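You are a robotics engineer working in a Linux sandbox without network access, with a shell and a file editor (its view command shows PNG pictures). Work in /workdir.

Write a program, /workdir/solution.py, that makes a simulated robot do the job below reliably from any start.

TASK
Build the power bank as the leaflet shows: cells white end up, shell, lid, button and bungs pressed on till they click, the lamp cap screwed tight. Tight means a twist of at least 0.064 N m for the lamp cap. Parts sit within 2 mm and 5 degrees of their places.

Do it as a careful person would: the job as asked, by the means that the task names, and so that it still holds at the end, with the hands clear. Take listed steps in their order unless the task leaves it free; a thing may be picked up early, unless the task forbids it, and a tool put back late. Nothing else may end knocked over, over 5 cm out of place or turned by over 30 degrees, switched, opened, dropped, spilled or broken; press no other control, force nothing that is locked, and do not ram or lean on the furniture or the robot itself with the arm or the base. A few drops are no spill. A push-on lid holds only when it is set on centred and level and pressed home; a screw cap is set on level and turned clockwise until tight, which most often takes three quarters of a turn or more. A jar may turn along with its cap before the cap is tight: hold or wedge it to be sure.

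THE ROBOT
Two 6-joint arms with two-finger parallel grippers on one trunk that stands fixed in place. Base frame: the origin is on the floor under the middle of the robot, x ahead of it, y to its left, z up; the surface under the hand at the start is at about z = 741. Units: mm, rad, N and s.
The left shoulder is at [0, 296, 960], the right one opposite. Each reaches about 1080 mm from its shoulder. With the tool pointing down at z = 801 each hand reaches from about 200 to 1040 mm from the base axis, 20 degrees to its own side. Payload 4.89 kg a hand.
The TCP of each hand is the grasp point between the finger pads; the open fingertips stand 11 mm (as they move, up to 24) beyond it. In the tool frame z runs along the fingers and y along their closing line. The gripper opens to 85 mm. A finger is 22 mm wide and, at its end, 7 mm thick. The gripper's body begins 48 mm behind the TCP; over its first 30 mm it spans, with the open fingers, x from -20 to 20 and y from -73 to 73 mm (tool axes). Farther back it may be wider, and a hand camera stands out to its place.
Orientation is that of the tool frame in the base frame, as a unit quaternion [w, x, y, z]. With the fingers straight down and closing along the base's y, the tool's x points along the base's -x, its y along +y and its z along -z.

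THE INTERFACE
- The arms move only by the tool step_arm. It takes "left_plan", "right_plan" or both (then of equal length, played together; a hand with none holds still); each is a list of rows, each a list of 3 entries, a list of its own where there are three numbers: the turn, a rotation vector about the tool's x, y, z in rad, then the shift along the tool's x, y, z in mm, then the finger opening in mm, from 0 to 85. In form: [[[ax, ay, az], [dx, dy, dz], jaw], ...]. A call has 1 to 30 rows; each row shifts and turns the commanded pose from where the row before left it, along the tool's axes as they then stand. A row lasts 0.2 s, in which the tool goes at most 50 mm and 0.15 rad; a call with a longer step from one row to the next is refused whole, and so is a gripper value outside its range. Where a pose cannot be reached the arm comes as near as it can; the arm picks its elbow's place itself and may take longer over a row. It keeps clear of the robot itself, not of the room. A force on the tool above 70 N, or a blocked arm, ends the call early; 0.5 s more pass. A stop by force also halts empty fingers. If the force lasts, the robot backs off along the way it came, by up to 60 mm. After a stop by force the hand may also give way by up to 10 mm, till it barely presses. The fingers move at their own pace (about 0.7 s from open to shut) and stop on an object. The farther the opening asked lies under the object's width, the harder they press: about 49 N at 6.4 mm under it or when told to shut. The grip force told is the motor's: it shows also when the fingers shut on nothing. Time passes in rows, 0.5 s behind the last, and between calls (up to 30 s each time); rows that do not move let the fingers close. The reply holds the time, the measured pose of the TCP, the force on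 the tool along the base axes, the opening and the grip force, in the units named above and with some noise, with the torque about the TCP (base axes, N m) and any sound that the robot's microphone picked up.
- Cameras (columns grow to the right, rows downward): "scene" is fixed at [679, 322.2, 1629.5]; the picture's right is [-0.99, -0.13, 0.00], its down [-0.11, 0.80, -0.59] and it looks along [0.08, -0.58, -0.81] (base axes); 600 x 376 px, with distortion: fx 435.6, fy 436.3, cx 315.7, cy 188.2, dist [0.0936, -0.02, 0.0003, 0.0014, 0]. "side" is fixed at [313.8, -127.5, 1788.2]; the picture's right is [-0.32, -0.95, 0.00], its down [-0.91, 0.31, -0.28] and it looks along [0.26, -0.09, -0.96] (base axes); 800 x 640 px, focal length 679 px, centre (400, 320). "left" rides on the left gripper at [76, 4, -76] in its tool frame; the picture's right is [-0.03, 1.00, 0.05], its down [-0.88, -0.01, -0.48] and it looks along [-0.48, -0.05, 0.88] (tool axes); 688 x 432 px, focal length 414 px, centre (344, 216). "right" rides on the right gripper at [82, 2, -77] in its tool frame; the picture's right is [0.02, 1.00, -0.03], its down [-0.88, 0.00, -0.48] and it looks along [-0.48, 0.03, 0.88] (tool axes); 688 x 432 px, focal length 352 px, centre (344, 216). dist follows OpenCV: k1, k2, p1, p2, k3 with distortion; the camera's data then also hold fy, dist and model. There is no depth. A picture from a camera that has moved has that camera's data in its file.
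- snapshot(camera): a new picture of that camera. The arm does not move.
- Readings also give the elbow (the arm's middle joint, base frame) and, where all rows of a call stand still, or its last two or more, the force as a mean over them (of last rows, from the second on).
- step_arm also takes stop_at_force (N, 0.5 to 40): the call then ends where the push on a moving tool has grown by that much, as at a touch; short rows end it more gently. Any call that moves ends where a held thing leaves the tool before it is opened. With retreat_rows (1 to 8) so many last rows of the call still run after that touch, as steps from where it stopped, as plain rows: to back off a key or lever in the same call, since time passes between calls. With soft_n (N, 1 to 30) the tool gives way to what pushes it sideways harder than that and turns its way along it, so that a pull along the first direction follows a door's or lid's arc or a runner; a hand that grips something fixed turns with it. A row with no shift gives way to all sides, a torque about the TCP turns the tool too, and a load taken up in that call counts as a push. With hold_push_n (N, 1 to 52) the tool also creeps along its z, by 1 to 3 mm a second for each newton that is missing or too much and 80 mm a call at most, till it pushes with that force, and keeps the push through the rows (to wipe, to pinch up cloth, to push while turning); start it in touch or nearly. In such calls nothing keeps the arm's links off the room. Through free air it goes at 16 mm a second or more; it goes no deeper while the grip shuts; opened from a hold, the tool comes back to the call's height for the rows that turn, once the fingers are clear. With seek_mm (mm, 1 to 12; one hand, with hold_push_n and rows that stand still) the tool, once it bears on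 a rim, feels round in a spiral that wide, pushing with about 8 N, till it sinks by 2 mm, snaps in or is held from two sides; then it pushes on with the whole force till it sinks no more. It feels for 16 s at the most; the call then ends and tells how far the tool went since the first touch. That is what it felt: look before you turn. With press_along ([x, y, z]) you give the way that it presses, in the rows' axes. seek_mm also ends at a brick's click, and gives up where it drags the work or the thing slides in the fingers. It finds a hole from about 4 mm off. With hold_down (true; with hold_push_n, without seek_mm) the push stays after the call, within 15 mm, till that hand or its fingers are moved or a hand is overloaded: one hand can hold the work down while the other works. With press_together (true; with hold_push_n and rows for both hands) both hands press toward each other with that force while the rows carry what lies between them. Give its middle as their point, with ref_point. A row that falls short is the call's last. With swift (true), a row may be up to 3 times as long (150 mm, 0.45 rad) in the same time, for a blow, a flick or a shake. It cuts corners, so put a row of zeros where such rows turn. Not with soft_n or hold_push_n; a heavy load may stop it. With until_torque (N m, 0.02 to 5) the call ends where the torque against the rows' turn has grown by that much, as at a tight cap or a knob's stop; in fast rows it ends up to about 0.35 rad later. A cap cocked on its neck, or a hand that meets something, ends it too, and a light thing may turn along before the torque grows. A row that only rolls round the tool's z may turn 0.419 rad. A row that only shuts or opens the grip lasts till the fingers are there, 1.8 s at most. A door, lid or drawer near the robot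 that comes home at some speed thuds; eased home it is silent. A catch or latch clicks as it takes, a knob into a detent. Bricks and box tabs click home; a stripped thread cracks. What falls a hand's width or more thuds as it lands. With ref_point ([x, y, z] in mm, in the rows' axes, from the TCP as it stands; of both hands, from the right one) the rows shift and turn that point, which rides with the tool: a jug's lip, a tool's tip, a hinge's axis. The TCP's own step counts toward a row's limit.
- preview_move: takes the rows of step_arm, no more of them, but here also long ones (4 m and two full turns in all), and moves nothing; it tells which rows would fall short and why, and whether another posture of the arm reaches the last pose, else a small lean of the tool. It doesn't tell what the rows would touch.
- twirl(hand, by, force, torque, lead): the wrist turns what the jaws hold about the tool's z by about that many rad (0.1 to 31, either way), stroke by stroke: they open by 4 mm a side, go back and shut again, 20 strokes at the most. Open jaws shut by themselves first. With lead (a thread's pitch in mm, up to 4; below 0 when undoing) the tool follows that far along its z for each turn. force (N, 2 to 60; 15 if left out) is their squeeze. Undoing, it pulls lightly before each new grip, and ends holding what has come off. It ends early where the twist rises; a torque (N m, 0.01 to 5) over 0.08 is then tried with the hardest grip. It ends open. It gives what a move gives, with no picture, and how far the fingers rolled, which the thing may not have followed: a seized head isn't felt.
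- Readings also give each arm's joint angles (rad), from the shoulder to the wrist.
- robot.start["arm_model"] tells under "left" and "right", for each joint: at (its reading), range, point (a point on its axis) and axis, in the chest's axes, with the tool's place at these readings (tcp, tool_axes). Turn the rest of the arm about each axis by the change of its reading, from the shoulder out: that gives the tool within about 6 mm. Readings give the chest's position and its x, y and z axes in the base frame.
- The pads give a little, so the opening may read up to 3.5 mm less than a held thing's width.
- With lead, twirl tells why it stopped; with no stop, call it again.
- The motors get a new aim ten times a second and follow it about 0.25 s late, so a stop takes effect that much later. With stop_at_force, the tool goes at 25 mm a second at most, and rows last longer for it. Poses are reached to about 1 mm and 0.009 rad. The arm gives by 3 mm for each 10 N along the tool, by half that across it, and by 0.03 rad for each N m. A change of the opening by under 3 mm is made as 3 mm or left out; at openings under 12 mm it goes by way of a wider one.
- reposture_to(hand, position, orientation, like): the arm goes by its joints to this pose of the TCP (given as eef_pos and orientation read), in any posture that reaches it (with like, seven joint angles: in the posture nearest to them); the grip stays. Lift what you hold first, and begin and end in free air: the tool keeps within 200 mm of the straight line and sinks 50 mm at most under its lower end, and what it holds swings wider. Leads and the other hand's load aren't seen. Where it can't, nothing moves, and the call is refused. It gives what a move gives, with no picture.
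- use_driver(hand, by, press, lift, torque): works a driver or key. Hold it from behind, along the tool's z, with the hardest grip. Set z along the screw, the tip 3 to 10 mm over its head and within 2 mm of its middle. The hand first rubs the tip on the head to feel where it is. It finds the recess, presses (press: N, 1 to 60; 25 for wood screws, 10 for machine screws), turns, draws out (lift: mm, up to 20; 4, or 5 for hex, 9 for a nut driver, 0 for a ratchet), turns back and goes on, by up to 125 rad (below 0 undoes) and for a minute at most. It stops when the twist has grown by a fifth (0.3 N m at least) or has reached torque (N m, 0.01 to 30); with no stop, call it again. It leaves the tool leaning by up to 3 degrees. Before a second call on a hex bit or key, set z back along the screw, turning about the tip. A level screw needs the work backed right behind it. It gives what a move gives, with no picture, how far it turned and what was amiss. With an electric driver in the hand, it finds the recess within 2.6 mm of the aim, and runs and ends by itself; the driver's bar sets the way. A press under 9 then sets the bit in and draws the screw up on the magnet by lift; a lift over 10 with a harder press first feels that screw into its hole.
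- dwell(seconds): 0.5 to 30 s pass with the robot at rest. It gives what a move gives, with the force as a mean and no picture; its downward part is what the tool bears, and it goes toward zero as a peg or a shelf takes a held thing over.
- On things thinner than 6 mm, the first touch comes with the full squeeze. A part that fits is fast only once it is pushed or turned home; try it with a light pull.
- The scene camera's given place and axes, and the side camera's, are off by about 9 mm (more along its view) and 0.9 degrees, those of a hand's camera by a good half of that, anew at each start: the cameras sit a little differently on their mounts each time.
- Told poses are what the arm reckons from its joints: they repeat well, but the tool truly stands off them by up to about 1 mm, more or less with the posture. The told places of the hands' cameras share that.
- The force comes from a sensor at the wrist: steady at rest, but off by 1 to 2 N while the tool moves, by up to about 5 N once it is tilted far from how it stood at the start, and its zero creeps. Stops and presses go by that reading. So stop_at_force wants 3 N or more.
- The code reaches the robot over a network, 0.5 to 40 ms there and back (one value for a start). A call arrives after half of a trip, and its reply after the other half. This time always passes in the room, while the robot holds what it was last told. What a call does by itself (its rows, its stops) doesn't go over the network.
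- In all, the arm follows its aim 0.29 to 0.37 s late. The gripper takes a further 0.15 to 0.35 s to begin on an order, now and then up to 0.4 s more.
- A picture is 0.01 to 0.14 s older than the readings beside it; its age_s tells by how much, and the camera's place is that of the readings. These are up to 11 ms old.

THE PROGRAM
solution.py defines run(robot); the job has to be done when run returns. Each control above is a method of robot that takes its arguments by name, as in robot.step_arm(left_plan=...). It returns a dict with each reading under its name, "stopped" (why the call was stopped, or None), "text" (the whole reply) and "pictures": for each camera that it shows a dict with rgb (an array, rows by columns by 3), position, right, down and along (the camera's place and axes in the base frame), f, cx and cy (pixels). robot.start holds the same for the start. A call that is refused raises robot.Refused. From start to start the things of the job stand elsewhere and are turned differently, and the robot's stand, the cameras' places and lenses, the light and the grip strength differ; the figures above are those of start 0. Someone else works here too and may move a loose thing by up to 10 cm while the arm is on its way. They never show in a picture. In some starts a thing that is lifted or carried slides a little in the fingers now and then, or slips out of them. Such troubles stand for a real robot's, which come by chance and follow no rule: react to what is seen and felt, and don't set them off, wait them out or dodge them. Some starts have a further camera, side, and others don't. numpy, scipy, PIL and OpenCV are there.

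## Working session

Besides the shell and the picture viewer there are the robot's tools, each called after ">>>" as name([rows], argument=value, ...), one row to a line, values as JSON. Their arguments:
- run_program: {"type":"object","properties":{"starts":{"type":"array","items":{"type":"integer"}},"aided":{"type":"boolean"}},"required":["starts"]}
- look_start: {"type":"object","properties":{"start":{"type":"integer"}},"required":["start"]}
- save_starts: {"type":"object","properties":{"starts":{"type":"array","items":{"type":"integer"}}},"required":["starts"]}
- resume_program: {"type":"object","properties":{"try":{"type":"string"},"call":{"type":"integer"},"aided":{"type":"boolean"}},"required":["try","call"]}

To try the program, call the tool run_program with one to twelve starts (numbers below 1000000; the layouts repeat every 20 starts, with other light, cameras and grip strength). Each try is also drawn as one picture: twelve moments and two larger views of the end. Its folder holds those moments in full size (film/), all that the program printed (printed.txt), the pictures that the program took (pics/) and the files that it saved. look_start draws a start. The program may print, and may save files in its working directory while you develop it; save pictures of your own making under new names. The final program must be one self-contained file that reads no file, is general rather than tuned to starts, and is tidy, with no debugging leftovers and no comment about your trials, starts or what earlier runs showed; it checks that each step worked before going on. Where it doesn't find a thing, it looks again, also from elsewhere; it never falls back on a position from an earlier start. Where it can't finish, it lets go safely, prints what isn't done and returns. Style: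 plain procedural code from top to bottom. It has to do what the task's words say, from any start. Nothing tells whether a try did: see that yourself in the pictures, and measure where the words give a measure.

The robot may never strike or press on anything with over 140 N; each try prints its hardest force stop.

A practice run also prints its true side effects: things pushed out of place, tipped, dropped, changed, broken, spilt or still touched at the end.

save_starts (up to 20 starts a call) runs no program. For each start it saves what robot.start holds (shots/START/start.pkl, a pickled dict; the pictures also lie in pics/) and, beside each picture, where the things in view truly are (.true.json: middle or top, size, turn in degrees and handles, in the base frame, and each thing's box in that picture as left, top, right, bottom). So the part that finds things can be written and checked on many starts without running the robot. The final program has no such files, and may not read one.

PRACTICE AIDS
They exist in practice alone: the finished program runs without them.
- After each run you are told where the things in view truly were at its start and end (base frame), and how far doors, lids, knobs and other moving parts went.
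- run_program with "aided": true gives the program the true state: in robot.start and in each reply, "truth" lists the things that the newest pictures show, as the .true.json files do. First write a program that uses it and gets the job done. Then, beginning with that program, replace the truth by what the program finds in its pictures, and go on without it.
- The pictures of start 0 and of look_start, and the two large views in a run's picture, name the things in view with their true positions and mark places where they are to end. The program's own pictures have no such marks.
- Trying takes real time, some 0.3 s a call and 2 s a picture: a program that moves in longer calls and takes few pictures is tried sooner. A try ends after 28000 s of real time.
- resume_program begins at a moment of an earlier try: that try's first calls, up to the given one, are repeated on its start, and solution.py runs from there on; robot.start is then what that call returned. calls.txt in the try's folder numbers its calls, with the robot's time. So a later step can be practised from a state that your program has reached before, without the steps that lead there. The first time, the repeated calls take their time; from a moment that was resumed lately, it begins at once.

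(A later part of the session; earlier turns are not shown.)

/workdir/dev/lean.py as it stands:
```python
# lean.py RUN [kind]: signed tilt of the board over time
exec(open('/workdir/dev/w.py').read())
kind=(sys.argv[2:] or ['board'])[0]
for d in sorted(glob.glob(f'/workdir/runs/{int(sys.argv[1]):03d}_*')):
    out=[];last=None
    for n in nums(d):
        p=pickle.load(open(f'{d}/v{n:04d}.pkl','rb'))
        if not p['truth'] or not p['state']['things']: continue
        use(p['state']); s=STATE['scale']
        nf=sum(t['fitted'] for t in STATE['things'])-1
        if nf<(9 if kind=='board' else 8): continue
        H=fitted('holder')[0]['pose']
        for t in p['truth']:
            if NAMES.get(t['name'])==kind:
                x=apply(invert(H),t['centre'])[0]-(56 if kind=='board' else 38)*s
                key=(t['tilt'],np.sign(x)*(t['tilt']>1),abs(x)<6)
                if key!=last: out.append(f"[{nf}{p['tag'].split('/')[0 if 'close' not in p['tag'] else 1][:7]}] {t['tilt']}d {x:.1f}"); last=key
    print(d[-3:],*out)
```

```bash
cd /workdir/dev && sed -n '/^nom=/,$p' g31.py && python3 g35.py && cat src/b_parts.py
```

```text
nom=np.array([(38,0,31),(56,0,36.5),(-17.25,0,65.5),(-17.25,0,72.5),(0,0,40),(0,0,82.8),(-42.2,0,93.7),(4.7,0,91.2)])
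print('divider board spacer plate shell lid cap button')
for k,v in D.items():
    P=np.array(v[:8],float); a=np.radians(v[8]); R=np.array([[np.cos(a),-np.sin(a),0],[np.sin(a),np.cos(a),0],[0,0,1]])
    L=P@R; A=L[2:]-L[2:].mean(0); N=nom[2:]-nom[2:].mean(0); s=(A*N).sum()/(N*N).sum()
    E=L-L[2:].mean(0)-s*(nom-nom[2:].mean(0))
    print(k,round(s,3),np.linalg.norm(E,axis=1).round(1),E[:2,0].round(1))
divider board spacer plate shell lid cap button
284 1.026 [2.  2.4 0.9 0.3 0.4 0.5 0.4 0.3] [-1.9 -2.4]
285 0.932 [1.6 1.6 0.8 0.6 0.1 0.2 0.3 0.5] [-1.5  1.4]
286 0.959 [0.6 2.5 0.6 0.5 0.3 0.3 0.8 0.4] [-0.   2.3]
287 0.931 [2.1 2.7 0.8 0.4 0.3 0.3 0.1 0.4] [-2.  -2.7]
288 0.935 [1.9 2.5 0.8 0.6 0.4 0.3 0.3 0.5] [-1.8  2.4]
289 0.995 [0.1 1.9 0.5 0.5 0.4 0.5 0.8 0.2] [ 0.1 -1.8]
290 1.027 [2.2 2.6 0.4 0.5 0.4 0.4 0.2 0.5] [-2.1 -2.5]
291 1.053 [1.8 1.7 1.  0.2 0.4 0.3 0.4 0.5] [1.5 1.7]
292 0.957 [1.9 1.8 0.7 0.6 0.2 0.2 1.1 0.2] [-1.6  1.5]
293 1.078 [0.5 2.3 0.9 0.2 0.3 0.3 0.4 0.6] [0.1 2.3]
294 0.999 [1.4 3.  0.5 0.5 0.3 0.5 0.9 0.4] [-0.4 -2.9]
295 1.026 [1.9 1.9 0.3 0.4 0.2 0.3 0.2 0.5] [1.4 1.4]
# ---------------------------------------------------------------- the parts

def trace(points, colour, sign=1, **more):
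    """A convex outline; sign tells whether its inside is higher (1) or lower (-1) in that channel.

    It shows from above (facing 1, as flat ones do unless told otherwise), from below (-1) or from all sides (0);
    axis tells which way counts as up for that. Only what lies lower than upto is used.
    """
    return {"points": points, "channel": colour, "sign": sign, "facing": int(np.ptp(points[:, 2]) == 0),
            "axis": 2, "upto": np.inf, **more}


def solid(size_x, size_y, low, high, x=0.0, y=0.0, radius=0.0):
    """An upright block with rounded corners."""
    return x, y, (low + high) / 2, size_x / 2, size_y / 2, (high - low) / 2, radius


def post(radius, low, high, x=0.0, y=0.0):
    return solid(2 * radius, 2 * radius, low, high, x, y, radius)


STEEP, FLAT = (0, -.2, .25), (.5, .75, -.45, 1.0)      # tilts of the tool; those above 0 lift the camera


def pinch(width, low, high, points=((0, 0),), yaws=(0,), tilts=STEEP + FLAT[:2], asides=(0,), cost=0, **more):
    """Places for the pads, which reach down to low on faces that end at high.

    spare: how much wider the fingers open; squeeze: how much narrower they shut;
    fetch: it serves only to bring the part nearer; frame: the part is turned by this first.
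    """
    return [{"width": width, "low": low, "high": high, "point": point, "yaw": yaw, "tilt": tilt, "aside": aside,
             "cost": cost + 8 * abs(tilt) + 0.1 * abs(aside), "spare": 12, "squeeze": 20, "fetch": False,
             "frame": np.eye(4), **more} for point in points for yaw in yaws for tilt in tilts for aside in asides]


CELL_GRID = [(x, y) for x in (-37.5, -12.5, 12.5, 37.5) for y in (-13, 13)]
CELLS_X = -17.25        # the middle of the cells on the holder, whose origin is level with its sockets' floors
HOLDER_TOP = 12.1
NECK_X = -42.2          # the lamp's neck on the lid
STANDING = np.eye(4)
ON_END, ON_SIDE = spin(0, np.pi / 2, 0), spin(-np.pi / 2, 0, 0)
BOTH_WAYS, ACROSS, ALL_ROUND = (0, np.pi), (np.pi / 2, -np.pi / 2), np.arange(24) * np.pi / 12
CARDS, SMALL = ("divider", "board"), ("button", "cap", "bung")
WARM = ("divider", "plate", "button", "bung")       # their colours may pass for each other
PORTS = [trace(rectangle(4.8, 12, 73, 0, y), "grey", -1, round=1) for y in (-12, 12)]
BOARD_EDGES = [trace(box(1.6, 41.5, 0, 66), "green", round=2, upto=56)] + [
    trace(body, "green", -1, round=1, facing=side, axis=0, upto=58.1) for side in (-1, 1)
    for body in (box(3, 12, 26, 38, 2.3 * side), *[box(2.7, 14, 58, 73, 2.15 * side, y) for y in (-12, 12)])]
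POCKETS = [trace(circle(10.4, 0, x, y), "grey", -1, facing=-1) for x, y in CELL_GRID]
HOLLOW = [trace(circle(13.9, 0), "grey", facing=-1), trace(circle(9.6, 0), "grey", -1, facing=-1)]
SLANTS, LEANS = (-1.1, -.9, -.7, .7, .9, 1.1), (-1.3, -1.1, -.5, .5, 1.1, 1.3)

# count: how many the power bank takes; hull: the body as it shows; solids: the room it takes up;
# turns: the turns that leave it the same; colour: its paint; coat: the painted bodies, if not the hull;
# sought: the ways of lying in which the paint finds it at a glance; rests: how it may be laid on the table;
# leans: the slants from which it tips back onto its foot, or a card onto its face;
# loops: the outlines that show on it as it stands; held: those that show elsewhere, if they differ;
# ends: a channel, places high and low in it that tell its ends apart, and the way they face; holds: where to take it.
PARTS = {
    "holder": {
        "count": 1, "hull": box(135.6, 50, 0, HOLDER_TOP), "turns": (0,),
        "solids": [solid(135.6, 50, 0, HOLDER_TOP), solid(156, 74, -12, 4), solid(200, 22, -12, -2)],
        "loops": [trace(circle(6.05, 0, x + CELLS_X, y), "grey", well=(HOLDER_TOP, 8.6)) for x, y in CELL_GRID]},
    "shell": {
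        "count": 1, "hull": box(141, 55, 0, 80), "turns": BOTH_WAYS,
        "colour": "teal", "sought": [STANDING, ON_SIDE], "rests": [STANDING, ON_SIDE],
        "solids": [solid(141, 2, 0, 80, 0, y) for y in (-26.5, 26.5)] + [solid(2, 55, 0, 80, x) for x in (-69.5, 69.5)],
        "loops": [trace(box(141, 55, 0, 80), "teal")],
        "holds": pinch(55, 60, 80)
        + [way for rim, frame in ((80, STANDING), (0, DOWN)) for depth, cost in ((22, 0), (13, 4))
           for way in pinch(2, rim - depth, rim, [(69.5, 0)], ACROSS, SLANTS, (0, -5, 5), cost,
                            spare=16, fetch=True, frame=frame)]
        + [way for side in (-1, 1) for way in pinch(80, 5, 27.5, [(x, 40 * side) for x in (0, -40, 40)], BOTH_WAYS,
                                                    fetch=True, frame=spin(-side * np.pi / 2, 0, 0))]
        + pinch(55, 60, 80, [(-45, 0), (45, 0)], cost=3, fetch=True)},
    "lid": {
        "count": 1, "hull": box(141, 55.5, 6, 11.5), "turns": (0,),
        "colour": "black", "coat": [box(140, 54.5, 1, 11.5)], "rests": [STANDING, DOWN], "leans": LEANS,
        "solids": [solid(141, 55.5, 0, 11.5), post(8.5, 11, 17, NECK_X), post(2.5, 11, 17, 4.5)],
        "loops": [trace(box(141, 55.5, 6, 11.5), "grey", -1, round=4, facing=1),
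                  trace(circle(8.45, 17, NECK_X), "grey"),
                  trace(np.r_[box(141, 55.5, 6, 11.5), rectangle(136, 50.5, 0)], "grey", -1, round=4, facing=-1)],
        "ends": ("grey", circle(5.5, 17, NECK_X), circle(19, 11.5, NECK_X), 1),
        "holds": pinch(55, 6, 11.5, yaws=BOTH_WAYS)
        + pinch(55, 4, 11.5, [(-40, 0), (40, 0)], BOTH_WAYS, cost=3, fetch=True)
        + pinch(16.9, 12.8, 17, [(NECK_X, 0)], ACROSS, STEEP, cost=10, fetch=True)},
    "spacer": {
        "count": 1, "hull": box(99.2, 49.3, 0, 10), "turns": BOTH_WAYS, "rests": [STANDING, DOWN], "leans": LEANS,
        "solids": [solid(99.2, 49.3, 0, 10), post(2, 10, 16, -25), post(2, 10, 16, 25)],
        "loops": POCKETS + [trace(circle(5.45, 10, x, y), "grey", -1) for x, y in CELL_GRID],
        "held": POCKETS + [trace(circle(5.45, 10, x, y), "grey", 0) for x, y in CELL_GRID]
        + [trace(box(99, 49, 0, 10), "grey", 0, round=4)],
        "ends": ("grey", circle(3, 0), circle(8, 0, 12.5, 13), -1),
        "holds": pinch(49, 2.5, 10) + pinch(49, 2.5, 10, [(-30, 0), (30, 0)], cost=3, fetch=True)
        + pinch(54, 11.5, 16, yaws=ACROSS[:1], cost=8, squeeze=4, fetch=True)},
    "plate": {
        "count": 1, "hull": np.vstack([box(91.3, 39.7, 0, 1.7), box(21.6, 13.7, 2, 9.9)]), "turns": BOTH_WAYS,
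        "colour": "orange", "coat": [box(91.3, 39.7, 0, 1.7)], "sought": [STANDING],
        "rests": [STANDING, DOWN], "leans": LEANS,
        "solids": [solid(91.3, 39.7, 0, 1.7), solid(21.6, 13.7, 0, 10)],
        "loops": [trace(box(91.3, 39.7, 0, 1.7), "warm", round=4),
                  trace(box(21.6, 13.7, 2, 9.9), "lemon", round=2, facing=1)],
        "ends": ("lemon", circle(4, 9.9), circle(4, 1.7, 36), 1),
        "holds": pinch(14, 3.8, 10) + pinch(21.8, 3.8, 10, yaws=ACROSS[:1], cost=2)
        + pinch(39.7, 0, 1.7, [(-34, 0), (0, 0), (34, 0)], tilts=(0,), cost=12, squeeze=4, fetch=True)},
    "cell": {
        "count": 8, "hull": drum(9, 0, 65), "turns": ALL_ROUND, "colour": "purple", "rests": [STANDING, ON_END],
        "solids": [post(9, 0, 65)],
        "loops": [trace(drum(9, 0.5, 64), "purple"), trace(circle(7.15, 64), "grey")],
        "ends": ("grey", circle(5.4, 64), circle(1.2, 64.5), 1),
        "holds": pinch(18, 46, 64, asides=(0, -5.5, 5.5), spare=9)
        + pinch(18, 26, 40, tilts=(0,), cost=5, spare=9, fetch=True)
        + pinch(65, -5, 5, [(0, 32.5)], BOTH_WAYS, asides=(0, -6, 6), cost=5, fetch=True, frame=ON_SIDE)},
    "divider": {
        "count": 1, "hull": box(1.8, 42, 0, 62), "turns": BOTH_WAYS,
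        "colour": "red", "sought": [STANDING], "rests": [ON_END], "leans": (-.9, -.5, .5, .9),
        "solids": [solid(1.8, 42, 0, 62)],
        "loops": [trace(box(1.8, 42, 0, 62), "red")],
        "holds": pinch(42, 42, 62, asides=(0, -4, 4), squeeze=2.5)
        + pinch(42, 10, 30, tilts=(0,), cost=5, squeeze=2.5, fetch=True)
        + pinch(62, -5, 5, [(0, 31)], tilts=(0,), cost=8, squeeze=2.5, fetch=True, frame=ON_SIDE)},
    "board": {
        "count": 1, "hull": box(7, 42, 0, 73), "turns": BOTH_WAYS,
        "colour": "green", "coat": [box(1.6, 41.6, 0, 66)], "rests": [ON_END], "leans": (-.9, -.5, .5, .9),
        "solids": [solid(7, 42, 0, 73)],
        "loops": PORTS, "held": PORTS + BOARD_EDGES,
        "ends": ("green", box(0, 24, 1, 3), box(0, 24, 63, 65), 0),
        "holds": pinch(41.6, 46, 66) + pinch(41.6, 10, 30, tilts=(0,), cost=5, fetch=True)
        + pinch(73, -5, 5, [(0, 36.5)], tilts=(0,), cost=8, fetch=True, frame=ON_SIDE)},
    "cap": {
        "count": 1, "hull": drum(14, 0, 11), "turns": ALL_ROUND, "rests": [STANDING, ON_END], "leans": (.4, .7),
        "solids": [post(14, 0, 15)],
        "loops": HOLLOW + [trace(circle(13.9, 11), "grey")],
        "held": HOLLOW + [trace(np.r_[drum(13.9, 0, 11), circle(5, 14.4)], "grey", 0),
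                          trace(circle(13.9, 11), "grey", 0)],
        "ends": ("grey", circle(11.5, 0), circle(6, 0), -1),
        "holds": pinch(27.7, 3.5, 11, tilts=(0,)) + pinch(27.7, 2.5, 11, tilts=STEEP + FLAT, fetch=True)},
    "button": {
        "count": 1, "hull": drum(7.15, 0, 9.6), "turns": ALL_ROUND,
        "colour": "orange", "sought": [STANDING], "rests": [STANDING, ON_END], "leans": (.3, .55),
        "solids": [post(7.15, 0, 9.6)],
        "loops": [trace(drum(7.15, 0, 9.6), "warm")],
        "ends": ("grey", circle(5.4, 0), circle(1, 0), -1),
        "holds": pinch(14.8, 3, 9.6, tilts=STEEP)
        + pinch(14.8, 2, 7.6, tilts=STEEP + FLAT, asides=(0, -5, 5), fetch=True)},
    "bung": {
        "count": 2, "hull": box(12, 18, 4.8, 12.8), "turns": BOTH_WAYS,
        "colour": "yellow", "coat": [box(11.6, 17.4, 4.8, 12.8), box(5.5, 12, 0, 4.8)],
        "sought": [STANDING], "rests": [STANDING, ON_END, ON_SIDE],
        "solids": [solid(11.6, 17.4, 0, 12.8, radius=1.5)],
        "loops": [trace(box(11.6, 17.4, 5.1, 12.6), "warm", round=2)],
        "holds": pinch(11.4, 6.5, 12.8, yaws=ACROSS[:1], tilts=STEEP, asides=(0, -3, 3))
        + [way for width, yaw, cost in ((11.4, np.pi / 2, 0), (17.4, 0, 0), (19.8, .58, 5), (19.8, -.58, 5))
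           for way in pinch(width, 4, 12.8, yaws=(yaw,), tilts=STEEP + FLAT, cost=cost, fetch=True)]},
}


def stage(kind, place, gates, seated, push, finish=None):
    """A part's place on the holder; how far above it the part has to be well aimed, and lies when it has gone in;
    the force that guides it in; how it is made fast."""
    return {"kind": kind, "place": place, "gates": gates, "seated": seated, "push": push, "finish": finish}


GOES = 16               # how often a step is tried
PROBES = ((0, 0), (0, 0), (0, 1), (0, -1), (1, 0), (-1, 0), (0, 0), (1, 1), (-1, -1), (1, -1), (-1, 1),
          (2.2, 0), (-2.2, 0), (0, 2.2), (0, -2.2))
WIDE_PROBES = ((3.4, 0), (-3.4, 0), (4.6, 0), (-4.6, 0))     # a card that lay flat is held less exactly
PUSHES = (14, 22, 28, 34, 40, 46, 52)       # N; the last two are more than a grip holds
TWIST = 0.16            # N m; well over what the cap needs, as the wrist's reading is noisy
THREAD = 3.2            # how far the cap sinks as it is screwed on
PITCH = 1.0
STEPS = [stage("cell", (x + CELLS_X, y, 0), [HOLDER_TOP], 4, 10) for x, y in CELL_GRID] + [
    stage("divider", (38, 0, 0), [HOLDER_TOP], 4, 5),
    stage("board", (56, 0, 0), [HOLDER_TOP], 4, 8),
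    stage("spacer", (CELLS_X, 0, 57), [8], 2.5, 8),
    stage("plate", (CELLS_X, 0, 67), [6], 2.5, 6),
    stage("shell", (0, 0, 0), [74, 17], 4, 10, "click"),
    stage("lid", (0.2, 0, 74), [6], 3.5, 8, "click"),
    stage("button", (4.7, 0, 86), [4.5], 2.8, 4, "click"),
    stage("cap", (NECK_X + 0.3, 0, 89.5), [1.5], 1, 3, "screw"),
    stage("bung", (56, -12, 81.7), [5], 7, 4, "click"),
    stage("bung", (56, 12, 81.7), [5], 7, 4, "click")]
```

```bash
cd /workdir/dev && cat src/i_carry.py && cat src/c_arm.py
```

```text
# ---------------------------------------------------------------- picking up and setting down

def close_looks(hand, hover):
    """Two pictures of what lies before the hand at this pose: one from the side, then one from there."""
    high = backed(hover, (raised(hover, 85) - hover)[2, 3] / -hover[2, 2])
    views = []
    for roll in sorted((1.3, -1.3, 0.7, -0.7), key=lambda roll: (-abs(roll), abs(roll_of(hand, hover) + roll))):
        side = raised(high @ spin(0, 0, roll), 85)
        if not views and room_gap(hand, side, 85) > 8:
            travel(hand, side, 85)
            views.append(snap(hand))
    travel(hand, hover, 85)
    return views + [snap(hand)]


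def take_aim(thing, way):
    """Has a close look at a thing. Returns the tool's pose for the planned hold on it."""
    kind, hand = thing["kind"], way["hand"]
    take_turn(hand)
    STATE["snags"].append(way["take"])      # it stays listed if the hand does not get there
    views = close_looks(hand, backed(way["take"], LOOK_BACK))
    STATE["snags"].pop()
    slant_shows = thing["askew"] and kind not in ("button", "bung")
    pose, _ = refined(kind, views, thing["pose"], (10, 5, 3, 2), slant_shows)
    share = refined(kind, views[-1:], pose, (2,), slant_shows)[1]
    note(kind, hand, way["hold"]["tilt"], way["hold"]["aside"], "cost", way["cost"], "share", share, six(invert(thing["pose"]) @ pose), "z", pose[2, 3] - STATE["table"])
    if share < (0.2 if thing["askew"] else 0.55 if kind in SMALL and thing["share"] < 1 else 0.35):
        forget(thing)
        lose(kind, thing["pose"], "is not where it was seen")
    pose = squared(kind, pose) if thing["askew"] else pose
    take = pose @ invert(thing["pose"]) @ way["take"]
    thing["pose"] = pose
    take_stock(views)
    if pads_apart(take, way["take"]) > 6:
        raise Trouble(f"the {kind} lies otherwise than it seemed")
    return take


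def pick_up(thing, way):
    """Takes a thing in the planned way and lifts it."""
    kind, hand, hold = thing["kind"], way["hand"], way["hold"]
    take = take_aim(thing, way)
    width = hold["width"] * STATE["scale"]
    set_jaw(hand, jaw_for(hold))
    above = hand_gap(take, width, []) - 3
    thin = above < (4 if kind == "divider" else 0)      # then the fingertips have to press on the table
    again = any(length((snag - take)[:3, 3]) < 20 for snag in STATE["snags"])       # the hand's shadow may hide it here
    if settle(hand, backed(take, 30)) or glide(hand, shift(0, 0, 3 * thin) @ take, 4, stop_at_force=6):
        mishap = "could not be reached, as the fingers met something"
    elif not (thing["askew"] or again) and noted("last look", refined(kind, [snap(hand)], thing["pose"], (3, 2), kind in CARDS)[1]) < 0.18:
        mishap = "is no longer between the fingers"
    else:
        if thin and glide(hand, shift(0, 0, -8) @ take, 0.8, stop_at_force=4):
            glide(hand, shift(0, 0, -6) @ STATE[hand]["aim"], 2)
        set_jaw(hand, width - hold["squeeze"])
        note("grip", opening(hand) - width, STATE["reply"][hand + "_force"])
        mishap = None if grips(hand, hold) and -3.5 < opening(hand) - width < 2.5 else "was not gripped as it should be"
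    if mishap:
        STATE["snags"].append(take)
        set_jaw(hand, jaw_for(hold))
        glide(hand, backed(take, LOOK_BACK), 9)
        forget(thing)
        lose(kind, thing["pose"], mishap)
    if thin:
        take[2, 3] = told(hand)[2, 3] + max(above, 0)
    miss = invert(told(hand)) @ take
    grip = shift(miss[0, 3], 0, miss[2, 3]) @ spin(0, rotation_vector(miss)[1], 0) @ invert(hold["grip"])
    STATE[hand]["load"] = {
        "kind": kind, "hold": hold, "grip": grip, "taken": grip, "down": down_in_hand(hand), "askew": thing["askew"],
        "origin": take @ invert(hold["grip"]), "balls": np.insert(hull_of(kind), 3, 2.0, axis=1)}
    forget(thing)
    glide(hand, shift(0, 0, 25) @ take, 5)


def down_in_hand(hand):
    """The angle from the fingers' direction to straight down."""
    return np.arctan2(*-STATE[hand]["aim"][2, [0, 2]])


def look_in_hand(hand, bumped):
    """Measures how far the load has slid between the pads and, if it may have been bumped, how far it has turned."""
    load = STATE[hand]["load"]
    kind, grip, card = load["kind"], load["grip"], load["kind"] in CARDS
    view, loops = {**snap(hand), "told": STATE[hand]["mount"]}, held_loops(kind)
    top = shift(*2 * middle_of(kind, STANDING))
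    pivot = shift(*(grip @ top)[:3, 3]) if card else shift(0, 0, tip_depth(opening(hand)) - 8)
    downs = np.linspace(load["down"], down_in_hand(hand), 1 + int(15 * abs(load["down"] - down_in_hand(hand))))
    swings = np.arange(-0.1, 0.101, 0.01) if card else [0]
    swung = [pivot @ spin(0, swing, 0) @ invert(pivot) @ grip for swing in swings]
    axes, aside = pivot @ spin(0, downs.mean(), 0), 2.0 * (len(downs) > 1)
    slid, best = grip, 0.0
    for ways, doubt in ((np.arange(-2, 2.1, 0.5), 0), (np.arange(-14 * bumped, 20, 0.5), 0.08)):
        start = best_of([view], loops, [shift(*apply(spin(0, down, 0), [0, 0, way])) @ pose
                                        for way in ways for down in downs for pose in swung])
        pose, share, _, _ = fit([view], loops, start, axes, [aside, 0.3, 3, 0.003, 0.05 * card, 0.003], (4, 2, 2))
        if share - doubt > best:
            slid, best = pose, share
    turned, share, _, _ = fit([view], loops, slid, axes, [3, 0, 3, 0, 0.1, 0], (12, 6, 3, 2))
    if bumped and share > max(best + 0.25, 0.55) and kind not in SMALL:
        slid = turned
    risen = max(0, -(invert(axes) @ slid @ invert(load["taken"]) @ axes)[2, 3])
    slid = shift(*risen * axes[:3, 2]) @ slid       # nothing slides upward
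    if card and load["askew"]:                      # it may also have been taken with a twist
        slid = fit([view], loops, slid, slid @ top, [2, 0.3, 3, 0.003, 0.05, 0.05])[0]
    sights = unit(hull_of(kind, grip) - eye(view)[:3, 3])
    if card or length(np.cross(sights, hull_of(kind, slid) - hull_of(kind, grip))).max() > 1.7:
        load["grip"] = slid
    note("in hand", best, share, six(invert(axes) @ slid @ invert(grip) @ axes)[[0, 1, 2, 4]], "" if load["grip"] is grip or card else "SLID")


def holding_at(hand, pose):
    """The tool's pose that brings the load to this pose."""
    return pose @ invert(STATE[hand]["load"]["grip"])


def height_over(hand, goal):
    return (told_load(hand) - goal)[2, 3] / STATE["scale"]


def press(hand, forces):
    """Pushes straight down, harder and harder till a sound is heard, and eases off.

    The hand gives way sideways, since a slanting push would pry the case off the holder.
    """
    zero, heard, pushing = np.array(STATE["reply"][hand + "_force"]), len(STATE["sounds"]), 0
    for force in forces + (3,):
        if len(STATE["sounds"]) == heard or force < pushing:
            aim = STATE[hand]["aim"]
            inward = unit((STATE[hand]["base"] - aim[:3, 3]) * [1, 1, 0])
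            aside = SPLAY * (force - pushing) * inward + GIVE * (STATE["reply"][hand + "_force"] - zero) * [1, 1, 0]
            follow(hand, [shift(*aside * min(row / 3, 1)) @ aim for row in range(1, 7)],
                   hold_push_n=force, press_along=(-aim[2, :3]).tolist())
            pushing = force
            note("press", force, STATE["reply"][hand + "_force"], (told(hand) - aim)[:3, 3], STATE["sounds"])


def lower(hand, goal, step):
    """Lowers the load to a goal, feeling round for it if it stands up on something. Tells whether it went in.

    The shell is not lifted back through its first gate, as it might drag the spacer along.
    """
    gates = [gate * STATE["scale"] + 3 for gate in step["gates"]]
    STATE["sounds"] = []
    for tried, (x, y) in enumerate(PROBES + WIDE_PROBES * int(STATE[hand]["load"]["askew"])):
        if tried:
            glide(hand, shift(0, 0, max(8, gates[0] + 3 - (told_load(hand) - goal)[2, 3])) @ STATE[hand]["aim"], 5)
        if x == y == 0:
            if len(gates) == len(step["gates"]):
                travel(hand, raised(holding_at(hand, goal), STATE[hand]["jaw"], load_balls(hand)))
            look_in_hand(hand, tried > 0)
        put = holding_at(hand, goal)
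        across = unit(put[:3, 1] * [1, 1, 0])
        put = shift(*x * np.cross(across, [0, 0, -1]) + y * across) @ put
        for gate, end in zip(gates, gates[1:] + [-8]):
            settle(hand, shift(0, 0, gate) @ put)
            if glide(hand, shift(0, 0, end) @ put, 1.2, stop_at_force=step["push"]):
                break
            gates = gates[-1:]
        note("down", x, y, height_over(hand, goal), STATE["reply"].get("heard"))
        if STATE["sounds"] or height_over(hand, goal) < step["seated"]:
            return True
    return False


def let_go(hand):
    """Opens the fingers and draws them off the load."""
    load, STATE[hand]["load"] = STATE[hand]["load"], None
    set_jaw(hand, jaw_for(load["hold"]))
    glide(hand, backed(STATE[hand]["aim"], 45), 9)


def set_down(hand, goal):
    """Leaves the load at a place. A part that lay askew may settle otherwise, and is looked at anew."""
    kind, askew = STATE[hand]["load"]["kind"], STATE[hand]["load"]["askew"]
    down = lower(hand, goal, stage(kind, None, [20], 5, 4))
    let_go(hand)
    if down and not askew:
        add_loose(kind, goal, fetched=True)
    else:
        STATE["astray"][kind] = goal


def releases(kind, place):
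    """The poses from which a part settles into this place when it is let go, each with a cost."""
    poses = [(shift(0, 0, lift) @ place, lift) for lift in ((0, 4, 8) if kind in SMALL else (0,))]
    x, y, _ = hull_of(kind).max(0)
    for lean in PARTS[kind].get("leans", ()) if kind in CARDS or tilt_of(place) < 0.1 else ():
        corner, turn = ((0, y, 0), spin(0, 0, -lean)) if kind in CARDS else ((x, 0, 0), spin(0, lean, 0))
        edge = shift(*np.sign(lean) * np.array(corner))
        poses.append((place @ edge @ turn @ invert(edge), 10 * abs(lean)))
    return poses


def free_places(thing):
    """Poses for a thing where a fresh picture shows bare table before the holder, each with a cost."""
    kind, bench = thing["kind"], STATE["bench"]
    take_turn("right")
    view = look_at("right", apply(bench, [-60, -210, 0]), yaw_of(bench) + np.pi / 2, 0.25, 440)
    if view is None:
        return []
    image = np.log(cv2.GaussianBlur(view["rgb"], (0, 0), 1.2) + 25)
    bare = np.float32(cv2.morphologyEx(image, cv2.MORPH_GRADIENT, np.ones((3, 3))).max(2) < 0.06)
    paint(view, padded(thing, 6), bare, 1)
    for other in STATE["things"]:
        if other is not thing:
            paint(view, padded(other, 0), bare, 0)
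    x, y = np.meshgrid(np.arange(-460, 360, 2), np.arange(FRONT_Y, 0, 2))
    ground = apply(bench, np.stack([x, y, 0 * x], -1))
    clutter = 1 - sample(bare * view["free"], project(view, ground))
    rests = PARTS[kind]["rests"][:None if thing["askew"] or tilt_of(thing["pose"]) > 0.5 else 1]
    places = []
    for rest in rests:
        for yaw in (0,) if PARTS[kind]["turns"] is ALL_ROUND and not thing["askew"] else ALL_ROUND[::2]:
            outline = apply(spin(0, 0, yaw), rectangle(*np.ptp(hull_of(kind, rest), axis=0)[:2] + 48, 0))
            foot = cv2.fillConvexPoly(np.zeros((131, 131), np.float32), np.int32(outline[:, :2] / 2 + 65.5), 1)
            costs = 200 * cv2.filter2D(clutter, -1, foot / foot.sum()) + np.hypot(x + 80, y + 200) / 200
            costs[(y + outline[:, 1].min() < FRONT_Y + 30) | (abs(x + 50) > 270)] = np.inf
            for _ in range(4):
                best = np.unravel_index(costs.argmin(), costs.shape)
                if costs[best] < 15:
                    places.append((resting(kind, rest, ground[best], yaw_of(bench) + yaw), costs[best]))
                costs[np.hypot(x - x[best], y - y[best]) < 70] = np.inf
    note("free", len(places), np.sort([cost for _, cost in places])[:12:3])
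    return sorted(places, key=lambda place: place[1])


def fetch(thing):
    """Stands a thing on a free place, or else lays it so that this can be done next. Tells whether a hand got at it."""
    places = free_places(thing)
    goals = [[(pose, cost + more) for pose, more in releases(thing["kind"], place)[:None if thing["askew"] else 1]]
             for place, cost in places]
    standing = [goal for group in goals if tilt_of(group[0][0]) < 0.1 for goal in group]
    lying = [group for group in goals if tilt_of(group[0][0]) >= 0.1]
    way, onward = plan(thing, standing, True), standing + [(slot, 0) for slot in slots_of(thing["kind"])]
    for group in lying:
        if way is None or way["cost"] > 40:
            halfway = plan(thing, group, True)
            if halfway and halfway["cost"] < 25 and plan(thing, onward, bool(standing), group[0][0]):
                way = halfway
    way = way or plan(thing, sum(lying, []), True)
    if way is None and thing["askew"]:
        as_it_lies = spin(*rotation_vector(thing["pose"]))
        way = plan(thing, [(resting(thing["kind"], as_it_lies, middle_of(thing["kind"], place), yaw), cost)
                           for place, cost in places[:2] for yaw in ALL_ROUND[::2]], True)
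    if way:
        pick_up(thing, way)
        set_down(way["hand"], way["goal"])
    return way is not None


# ---------------------------------------------------------------- the arms and the room

OTHER = {"left": "right", "right": "left"}
WALL_X = 440            # the side wall in the bench frame
WALL_Y = 400            # the back wall
FRONT_Y = -380          # the table's front edge
NEXT_X = -420           # where the things of the job next to this one begin
EASEL = shift(0, 175, 0) @ spin(1.12, 0, 0)     # a plane just before the leaflets of both jobs
PADS = np.array([[0, -15, 20], [0, 15, 20], [0, 0, -20]])       # points by which two poses of the hand are compared
TRUNK_X = 150           # the front of the robot's trunk in the base frame
ROLL_LIMIT = 2.97
SPLAY = 0.074           # how far the arm gives outward for each newton that it pushes down
GIVE = 0.25             # how far it is moved for each newton that pushes it sideways
TRANSIT = 135           # height over the table at which the empty hand travels
CARRY = 42              # least height of a load, which is carried low in case it should fall
DETOURS = [(x, y, z) for z in (270, 190) for y in (-150, -50, 50) for x in (0, -150, 100, -300)]
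LOOK_BACK = 60          # how far behind its place the hand stops for a close look


def read_arm(start, hand):
    """The arm's link lengths and its camera's mount, from the robot's own data."""
    model = start["arm_model"][hand]
    chest = told_pose(start, hand)[:3, 3] - model["tcp"]
    points = np.array(model["point"]) + chest
    across, link = np.array(model["axis"][1]), np.array(model["axis"][5])
    tool = shift(*(np.array(model["tcp"]) + chest))
    tool[:3, :3] = np.array(model["tool_axes"]).T

    def span(i, j):
        return length(np.cross(points[j] - points[i], across))

    return {"base": points[0], "upper": span(1, 3), "fore": span(3, 4),
            "offset": (points[5] - points[0]) @ across, "link": abs((points[6] - points[5]) @ link),
            "hand": (tool[:3, 3] - points[5]) @ tool[:3, 2], "aim": tool, "sent": tool, "trim": np.eye(4), "jaw": 85.0,
            "mount": invert(tool) @ camera_pose(start["pictures"][hand]), "error": np.eye(4),
            "white": np.ones(3), "load": None, "trail": [], "shy": 0}


def told_pose(reply, hand):
    w, x, y, z = reply[hand + "_orientation"]
    pose = shift(*reply[hand + "_eef_pos"])
    pose[:3, :3] = Rotation.from_quat([x, y, z, w]).as_matrix()
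    return pose


def wrist_axes(hand, point, along):
    """The wrist's centre, the direction across the arm's plane and the direction of the wrist link."""
    arm = STATE[hand]
    wrist = point - arm["hand"] * along
    out = wrist - arm["base"]
    heading = np.arctan2(out[1], out[0]) - np.arcsin(np.clip(arm["offset"] / length(out[:2]), -1, 1))
    across = np.array([-np.sin(heading), np.cos(heading), 0])
    return wrist, across, unit(np.cross(along, across))


def roll_of(hand, pose):
    link = wrist_axes(hand, pose[:3, 3], pose[:3, 2])[2]
    return np.arctan2(link @ pose[:3, 1], -link @ pose[:3, 0])


def rolled_pose(hand, point, along, roll):
    link = wrist_axes(hand, point, along)[2]
    x = -np.cos(roll) * link - np.sin(roll) * np.cross(along, link)
    pose = shift(*point)
    pose[:3, :3] = np.stack([x, np.cross(along, x), along], 1)
    return pose


def arm_balls(hand, pose):
    """Balls (x, y, z, radius) that wrap the arm, and the reach in mm that it has to spare."""
    arm = STATE[hand]
    wrist, across, link = wrist_axes(hand, pose[:3, 3], pose[:3, 2])
    inward = across * np.sign(arm["offset"])
    end = wrist - arm["link"] * link - arm["offset"] * across
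    reach = length(end - arm["base"])
    way = (end - arm["base"]) / reach
    part = min((reach ** 2 + arm["upper"] ** 2 - arm["fore"] ** 2) / (2 * reach), arm["upper"])
    elbow = arm["base"] + part * way + np.sqrt(max(arm["upper"] ** 2 - part ** 2, 0)) * np.cross(way, across)
    balls = [[*(elbow + t * (end - elbow)), 48] for t in (.2, .4, .6, .8)]
    balls += [[*(elbow + t * inward), 62] for t in (7, 140)]
    balls += [[*(end + t * inward), 48] for t in (-8, 65, 134)]
    balls += [[*(wrist + t * pose[:3, 2]), 48] for t in (-15, 45, 100)]
    balls += [[*(end - 36 * inward + 28 * unit(way * [1, 1, 0])), 18]]
    return np.array(balls), min(arm["upper"] + arm["fore"] - reach, reach - 200)


def tip_depth(jaw):
    """How far the fingertips stand beyond the TCP at this opening."""
    return np.sqrt(57.15 ** 2 - (jaw / 2 - 5.4) ** 2) - 32.5


def hand_balls(jaw):
    """Balls in the tool frame that wrap the fingers, the gripper's body and the camera."""
    tip, half = tip_depth(jaw), jaw / 2
    balls = [[0, 0, -88, 40], [0, 0, -120, 42], [92, 0, -95, 34], [55, 0, -110, 16]]
    for side in (-1, 1):
        balls += [[x, side * (half + 3.5), tip - z, 3.5] for x in (-7.5, 0, 7.5) for z in (3.5, 14, 25)]
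        balls += [[0, side * (half + 7), tip - 22, 8], [0, side * (half + 12), tip - 42, 13],
                  [0, side * (half / 2 + 31), -62, 21], [0, side * (half / 2 + 4), tip - 58, 19],
                  [0, side * (half / 6 + 52), -70 - 0.55 * half, 12]]
    return np.array(balls, float)


def moved_balls(pose, balls):
    return np.column_stack([apply(pose, balls[:, :3]), balls[:, 3]])


def note_parked(hand):
    """Notes the room that an arm takes up while the other one works."""
    pose = STATE[hand]["aim"]
    STATE[hand]["parked"] = np.vstack([arm_balls(hand, pose)[0], moved_balls(pose, hand_balls(85.0))])


def box_gap(balls, pose, low, high):
    """The least distance from the balls to a box given by its corners in its own frame."""
    local = apply(invert(pose), balls[:, :3])
    outside = np.maximum(np.array(low) - local, local - np.array(high))
    return (length(np.maximum(outside, 0)) + np.minimum(outside.max(1), 0) - balls[:, 3]).min()


def room_gap(hand, pose, jaw, load=None):
    """The clearance in mm of arm, hand and load from the room and the robot; below 0 if out of reach."""
    links, spare = arm_balls(hand, pose)
    if spare < 6 or abs(roll_of(hand, pose)) > ROLL_LIMIT or pose[2, 2] > -0.39:
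        return -100.0
    gripper = moved_balls(pose, hand_balls(jaw))
    parked = STATE[OTHER[hand]]["parked"]
    balls = np.vstack([links, gripper] + ([] if load is None else [moved_balls(pose, load)]))
    gaps = [(length(a[:, None, :3] - b[:, :3]) - a[:, 3:] - b[:, 3]).min() - margin
            for a, b, margin in ((balls, parked, 25), (gripper, links[:9], 10))]
    height = (links[:, 2] - links[:, 3]).min() - STATE["table"]
    gaps += [height - 40, (balls[6:, 0] - balls[6:, 3]).min() - TRUNK_X]
    if height < TRANSIT:
        gaps.append(things_gap(links, STATE["things"]) - 5)
    if "bench" in STATE:
        local = moved_balls(invert(STATE["bench"]), balls)
        gaps += [(WALL_X - local[:, 0] - local[:, 3]).min(), (WALL_Y - local[:, 1] - local[:, 3]).min(),
                 box_gap(balls, *STATE["leaflet"]), box_gap(balls, *STATE["next leaflet"])]
    return min(gaps)
```

```bash
cd /workdir/dev && cat w.py | head -60 && ls -d ../runs/063* ../runs/060* && python3 lean.py 63
```

```text
exec(open('/workdir/dev/off.py').read())
def S(r,s,n=None):
    d=rundir(r,s); f=sorted(glob.glob(d+'/s????.pkl'))[-1] if n is None else f'{d}/s{n:04d}.pkl'
    use(pickle.load(open(f,'rb'))); STATE.setdefault('knocks',0); return int(f[-8:-4])
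def B(p): return apply(invert(STATE['bench']),p).round()
def parked():
    for h in OTHER:
        STATE[h]['aim']=rolled_pose(h,np.array([370,450 if h=='left' else -170,1230.]),np.array([0,0,-1.]),0); note_parked(h)
def surveys(old=True):
    for s in range(20,40) if old else []:
        vs=views(s,'survey'); use(vs[-1][2]); STATE['scale']=vs[0][2]['scale']; yield s,[v[1] for v in vs]
    for d in sorted(glob.glob('/workdir/runs/02[68]_*')):
        vs=[]
        for n in nums(d):
            v=V(d,n)
            if 'survey' in v['tag']: vs.append(v)
            if len(vs)==6: break
        yield int(d.split('start')[1]),vs
def recal(r,s):
    """state after find_holder, from a final-build run's pictures (needs save_starts)"""
    global look_at,take_turn
    st=pickle.load(open(f'/workdir/shots/{s}/start.pkl','rb')); d=rundir(r,s)
    STATE.clear(); STATE.update(reply=st,table=741.,scale=1.,things=[],astray={},stands=[],snags=[],sounds=[],knocks=0,surveys=0)
    for h in OTHER: STATE[h]=read_arm(st,h); note_parked(h)
    ns=iter(sorted(int(os.path.basename(f).split('_')[0]) for f in glob.glob(d+'/pics/*_right.png'))[1:])
    look_at=lambda *a,**k: P(d,next(ns)); take_turn=lambda h:None
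    find_holder(); return d
../runs/060_start215
../runs/060_start216
../runs/060_start217
../runs/060_start218
../runs/060_start219
../runs/060_start220
../runs/060_start221
../runs/060_start222
../runs/060_start223
../runs/060_start224
../runs/060_start225
../runs/060_start226
../runs/063_start227
../runs/063_start228
../runs/063_start229
../runs/063_start230
../runs/063_start231
../runs/063_start232
../runs/063_start233
../runs/063_start234
../runs/063_start235
../runs/063_start236
../runs/063_start237
../runs/063_start238
227 [9take_ai] 2d -207.5 [9look_in] 2d -2.0 [9inspect] 4d -2.0
228 [9take_ai] 2d -214.2 [9look_in] 2d 2.0 [9inspect] 4d 2.0
229 [9take_ai] 2d -220.7 [9look_in] 2d -1.2 [9inspect] 4d -2.2
230 [9take_ai] 91d -116.2 [9look_in] 90d -91.3 [9look_at] 91d -91.4 [9look_in] 89d -92.7 [9look_at] 91d -90.8 [9look_in] 90d -163.4 [9look_at] 91d -162.5 [9look_in] 90d -190.1 [9look_at] 91d -189.2 [9look_in] 90d -110.3 [9look_at] 91d -109.4 [9look_in] 90d -109.3 [9look_at] 91d -109.4 [9look_in] 89d -177.6 [9look_at] 91d -178.6
231 [9take_ai] 2d -234.3 [9look_in] 2d -1.6 [9inspect] 1d 0.4 [15inspect] 0d 0.4 [16inspect] 4d -1.7
232 [9take_ai] 2d -175.4 [9look_in] 2d -1.6 [9inspect] 4d 1.7 [15inspect] 4d -2.6
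233 [9take_ai] 2d -229.7 [9look_in] 2d 0.7 [9inspect] 4d -3.4
234 [9take_ai] 2d -145.8 [9look_in] 2d -0.5 [9inspect] 4d 1.5
235 [9take_ai] 2d -190.5 [9look_in] 2d 0.7 [9inspect] 4d 1.9
236 [9take_ai] 3d -148.7 [9look_in] 3d 2.1 [9inspect] 4d 2.1
237 [9take_ai] 2d -144.8 [9look_in] 2d 1.8 [9inspect] 4d 2.4
238 [9take_ai] 2d -203.0 [9look_in] 2d 1.6 [9inspect] 1d -0.5 [15inspect] 4d -1.5
```

View /workdir/runs/079_start294/film.png

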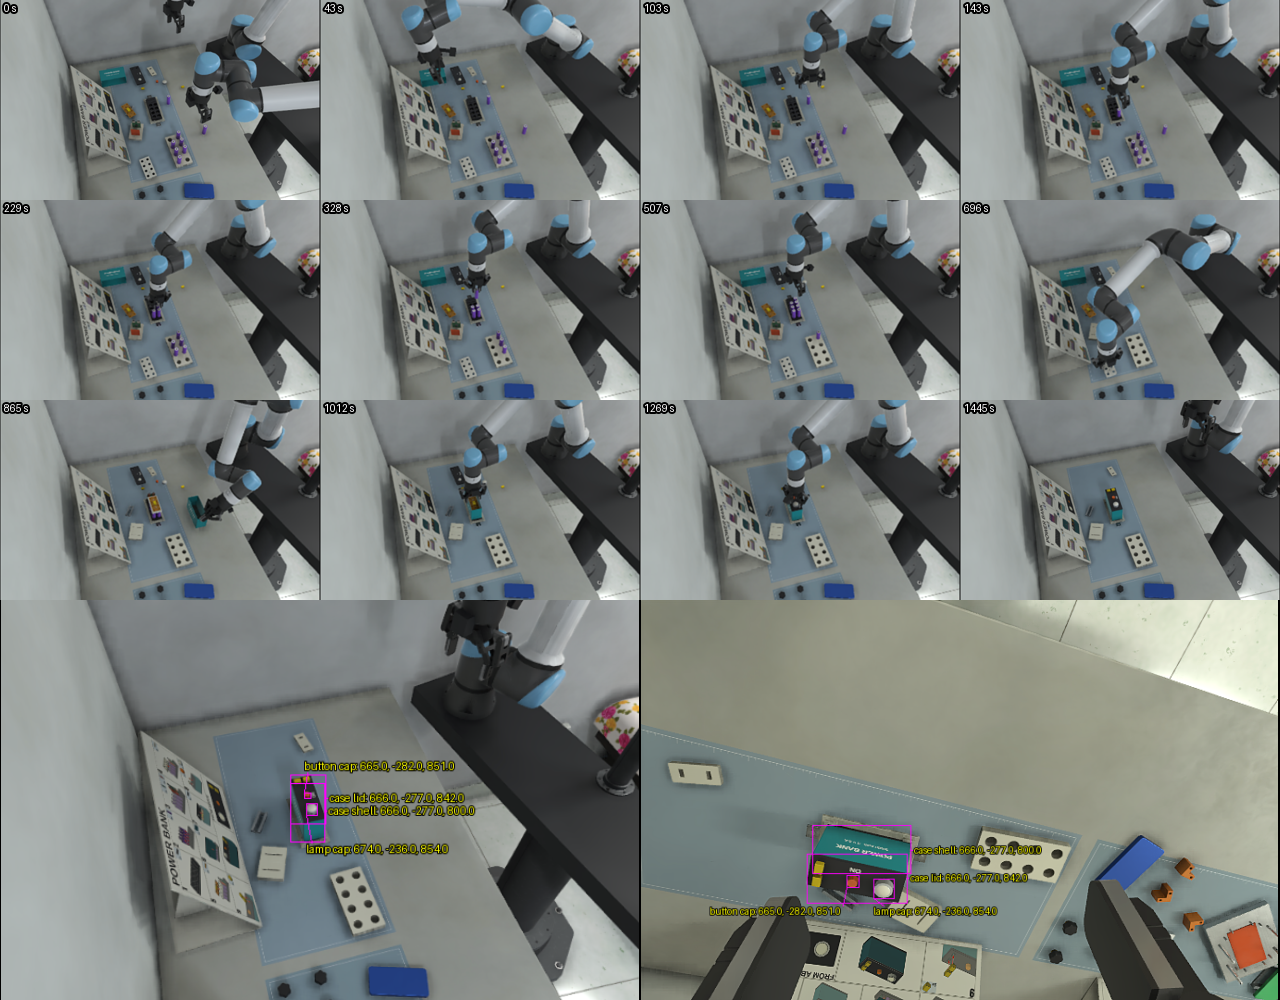

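```bash
cd /workdir/dev && for r in 44 46 47 49 58 60; do echo run $r; python3 lean.py $r | sed 's/\[9take_ai\][^[]*//; s/\[9look_in\][^[]*//' | cut -c1-220; done; ls; grep -n "def straighten" -A28 src_049/j_build.py; grep -n "def wind" -A25 src_049/j_build.py
```

```text
run 44
117 [9inspect] 4d 2.9
123 [9look_in] 0d -0.3 [9inspect] 1d 0.7 [15inspect] 4d 1.7
128 [9look_in] 1d -0.1 [12inspect] 0d -0.1
132 [9inspect] 4d 2.5
133 [9inspect] 4d -3.4 [15inspect] 4d 2.7
135 [9inspect] 4d 2.2 [15inspect] 4d -1.7
138 [9inspect] 4d 1.5 [17inspect] 4d -2.8
139 [9inspect] 4d 2.4
140 [9inspect] 4d -2.8
141 [9inspect] 4d 2.2 [17inspect] 0d -0.7
154 [9inspect] 1d 0.5 [12inspect] 0d 1.5
156 [9inspect] 4d -1.6
run 46
117 [9inspect] 4d 2.9 [9tell] 1d -0.1 [9tell] 4d 2.9 [9tell] 1d -0.1 [9tell] 4d -2.1 [9tell] 0d 0.9 [9tell] 4d 1.9 [9tell] 1d -0.1 [9tell] 2d -1.1 [9tell] 4d 1.9 [9tell] 2d -1.1 [9tell] 4d -2.1 [9tell] 4d 1.9 [9tell] 0d 
run 47
162 [9inspect] 4d -1.1 [9inspect] 1d 0.9 [12look_in] 4d 2.7
164 [9inspect] 4d 1.1 [9inspect] 1d -1.9 [13inspect] 2d -1.9 [15inspect] 4d -1.9
165 [9inspect] 1d -0.2 [15inspect] 4d -1.4
166 [9inspect] 4d 1.9 [9inspect] 1d -1.0 [12inspect] 2d -1.0 [15inspect] 4d -2.2
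167 [9inspect] 4d 1.9 [9inspect] 1d -0.3 [15inspect] 4d -1.1
169 [9inspect] 1d 0.4 [15inspect] 4d -0.5
170 [9inspect] 4d -2.8 [9inspect] 1d 0.3 [15inspect] 0d -0.7
171 [15inspect] 4d 3.6 [16inspect] 4d -1.4
run 49
180 [12inspect] 2d -1.0 [15inspect] 4d -1.2
181 [9inspect] 4d -3.0 [9inspect] 1d 0.1 [14inspect] 4d -3.0
183 [9inspect] 1d -1.1 [15inspect] 4d 2.9
187 [9look_at] 78d -142.9 [9look_at] 91d -141.0 [9look_in] 87d -286.3 [9look_at] 91d -286.3 [9look_in] 1d 0.7 [9look_in] 2d 2.9 [9look_in] 1d 2.9 [9inspect] 2d 0.9 [12inspect] 4d 0.7
188 [9inspect] 4d -3.1 [9inspect] 1d -0.1 [14inspect] 2d -0.1 [15inspect] 4d 0.9
191 [9inspect] 4d -2.5 [9inspect] 2d 0.6 [15inspect] 4d 2.5
193 [9inspect] 4d -2.1 [9inspect] 1d 1.0 [15inspect] 4d 3.0
197
run 58
162 [9inspect] 4d -2.0
164 [9inspect] 4d 2.1
187
208 [9look_in] 0d -0.6
209 [9inspect] 0d 0.5
212 [9inspect] 4d 2.5
213 [9inspect] 4d 1.9
214 [9inspect] 0d 0.2
run 60
215 [9inspect] 4d -2.7
216 [9inspect] 4d -1.9
217 [9inspect] 4d 2.8
218 [9inspect] 4d 3.1 [17inspect] 4d -1.2
219 [9inspect] 4d 2.4 [16inspect] 4d -2.4
220 [9inspect] 4d -3.1 [15inspect] 4d 0.9
221 [9inspect] 4d -2.4
222 [9inspect] 1d -0.6 [10inspect] 0d 0.4 [15inspect] 4d 2.4
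223 [9inspect] 4d -2.6 [15inspect] 4d 1.3
224 [9look_at] 88d -135.9 [9look_at] 91d -128.0 [9look_in] 1d 0.1 [9look_in] 0d 3.1 [9look_in] 1d 4.1 [12inspect] 0d 0.0 [14look_at] 2d -0.9 [14look_at] 4d -1.9
225 [9inspect] 0d -0.5 [14inspect] 1d -0.7 [15inspect] 2d -0.7 [15inspect] 4d -2.4
226 [9inspect] 4d 1.7
after.sh
b1.py
b2.py
b3.py
b4.py
b5.py
b6.py
b7.py
b8.py
boards.pkl
build.sh
c1.py
c2.py
c3.py
c4.py
c5.py
c6.py
cal1.pkl
cv.py
d1.py
d2.py
d3.py
d4.py
d5.py
d6.py
d7.py
d8.py
e1.py
ed.py
ends.py
fin.py
final.py
g1.py
g10.py
g11.py
g12.py
g13.py
g14.py
g15.py
g16.py
g17.py
g18.py
g19.py
g2.py
g20.py
g21.py
g22.py
g23.py
g24.py
g25.py
g26.py
g27.py
g28.py
g29.py
g3.py
g30.py
g31.py
g32.py
g33.py
g34.py
g35.py
g36.py
g37.py
g4.py
g5.py
g6.py
g7.py
g8.py
g9.py
h1.py
h2.py
hook.py
k1.py
k2.py
k3.py
lean.py
lib0.py
m1.py
m2.py
m3.py
mats.pkl
mk_things.py
mkresume.py
off.py
p1.py
p2.py
p3.py
p4.py
p5.py
p6.py
p7.py
p8.py
pp.py
q.py
r1.py
rep.sh
resume.py
roll.py
scene_0.png
scene_12.png
scene_18.png
scene_6.png
sheet.py
show.py
side_0.png
side_12.png
side_16.png
side_4.png
side_8.png
sol_050.py
sol_062.py
sol_066.py
sol_074.py
sol_075.py
sol_077.py
sol_078.py
src
src_028
src_043
src_044
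src_049
src_050
src_060
src_066
src_074
src_075
src_078
st.py
st2.py
st3.py
st4.py
t1.py
t10.py
t11.py
t12.py
t2.py
t3.py
t4.py
t5.py
t6.py
t7.py
t8.py
t9.py
t_gather.py
t_survey.py
things.pkl
tile.py
tr.py
truth.pkl
truth.py
v.png
v2.png
w.py
z.py
zb.py
zt.py
24:def straighten(hand, pose):
25-    """Tips the board, which leans in its slot, just past upright with the side of the fingers."""
26-    foot, scale = upright(pose[:3, 3], yaw_of(pose)), STATE["scale"]
27-    side = np.sign(pose[:3, 2] @ foot[:3, 0])
28-    clear, pushed = (foot @ shift(side * (11 + 3.5 * scale + gap), 0, 69 * scale + tip_depth(17)) @ DOWN for gap in (9, -1.2))
29-    if room_gap(hand, clear, 17) > 5:
30-        travel(hand, backed(clear, 30), 17)
31-        if not settle(hand, clear):
32-            glide(hand, pushed, 0.8, stop_at_force=4)
33-            glide(hand, clear, 2)
34-        glide(hand, backed(clear, 30), 9)
35-
36-
37-def leave_seated(hand, kind, goal):
38-    """Lets go of a part that needs no fastening, and sees that it stands as it should."""
39-    let_go(hand)
40-    pose = inspect(hand, kind, goal)
41-    for _ in range(3):
42-        if kind == "board" and pose is not None and tilt_of(pose) > 0.045:
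43-            straighten(hand, pose)
44-            pose = inspect(hand, kind, goal)
45-    if pose is None:
46-        lose(kind, goal, "is not seen in its place")
47-
48-
49-def clicks():
50-    """How many more parts were heard to snap home than to pop off."""
51-    return len(STATE["sounds"]) - 2 * STATE["sounds"].count("pop")
52-
93:def wind(hand, hold):
94-    """Runs the cap down its thread till it resists. Slow strokes that begin across the case do not jolt the board."""
95-    arm = STATE[hand]
96-    for _ in range(10):
97-        turns = np.arange(0.03, min(2.62, ROLL_LIMIT - roll_of(hand, arm["aim"])), 0.03)
98-        resists = follow(hand, [arm["aim"] @ upright([0, 0, PITCH * turn / (2 * np.pi)], turn) for turn in turns],
99-                         until_torque=0.75 * TWIST)
100-        set_jaw(hand, jaw_for(hold))
101-        note("wind", STATE["reply"]["time_s"], resists, STATE["sounds"])
102-        if resists:
103-            return
104-        across = [upright(arm["aim"][:3, 3], yaw_of(STATE["bench"]) + yaw) @ DOWN for yaw in BOTH_WAYS]
105-        settle(hand, min(across, key=lambda pose: abs(roll_of(hand, pose) + 1.3)))
106-        set_jaw(hand, hold["width"] * STATE["scale"] - 4)
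107-
108-
109-def twirl(hand, angle):
110-    """Turns the cap. Tells whether the wrist felt it go tight."""
111-    command(hand, "twirl", hand=hand, by=angle, force=25, torque=TWIST, lead=float(np.sign(angle) * PITCH))
112-    resync(hand)
113-    note("twirl", STATE["reply"]["fingers rolled"], STATE["reply"]["stopped"], STATE["sounds"])
114-    return "torque asked" in str(STATE["reply"]["stopped"])
115-
116-
117-def screw_home(hand, goal):
118-    """Turns the cap from its place on the neck till it is tight and is seen to be down on the lid."""
```

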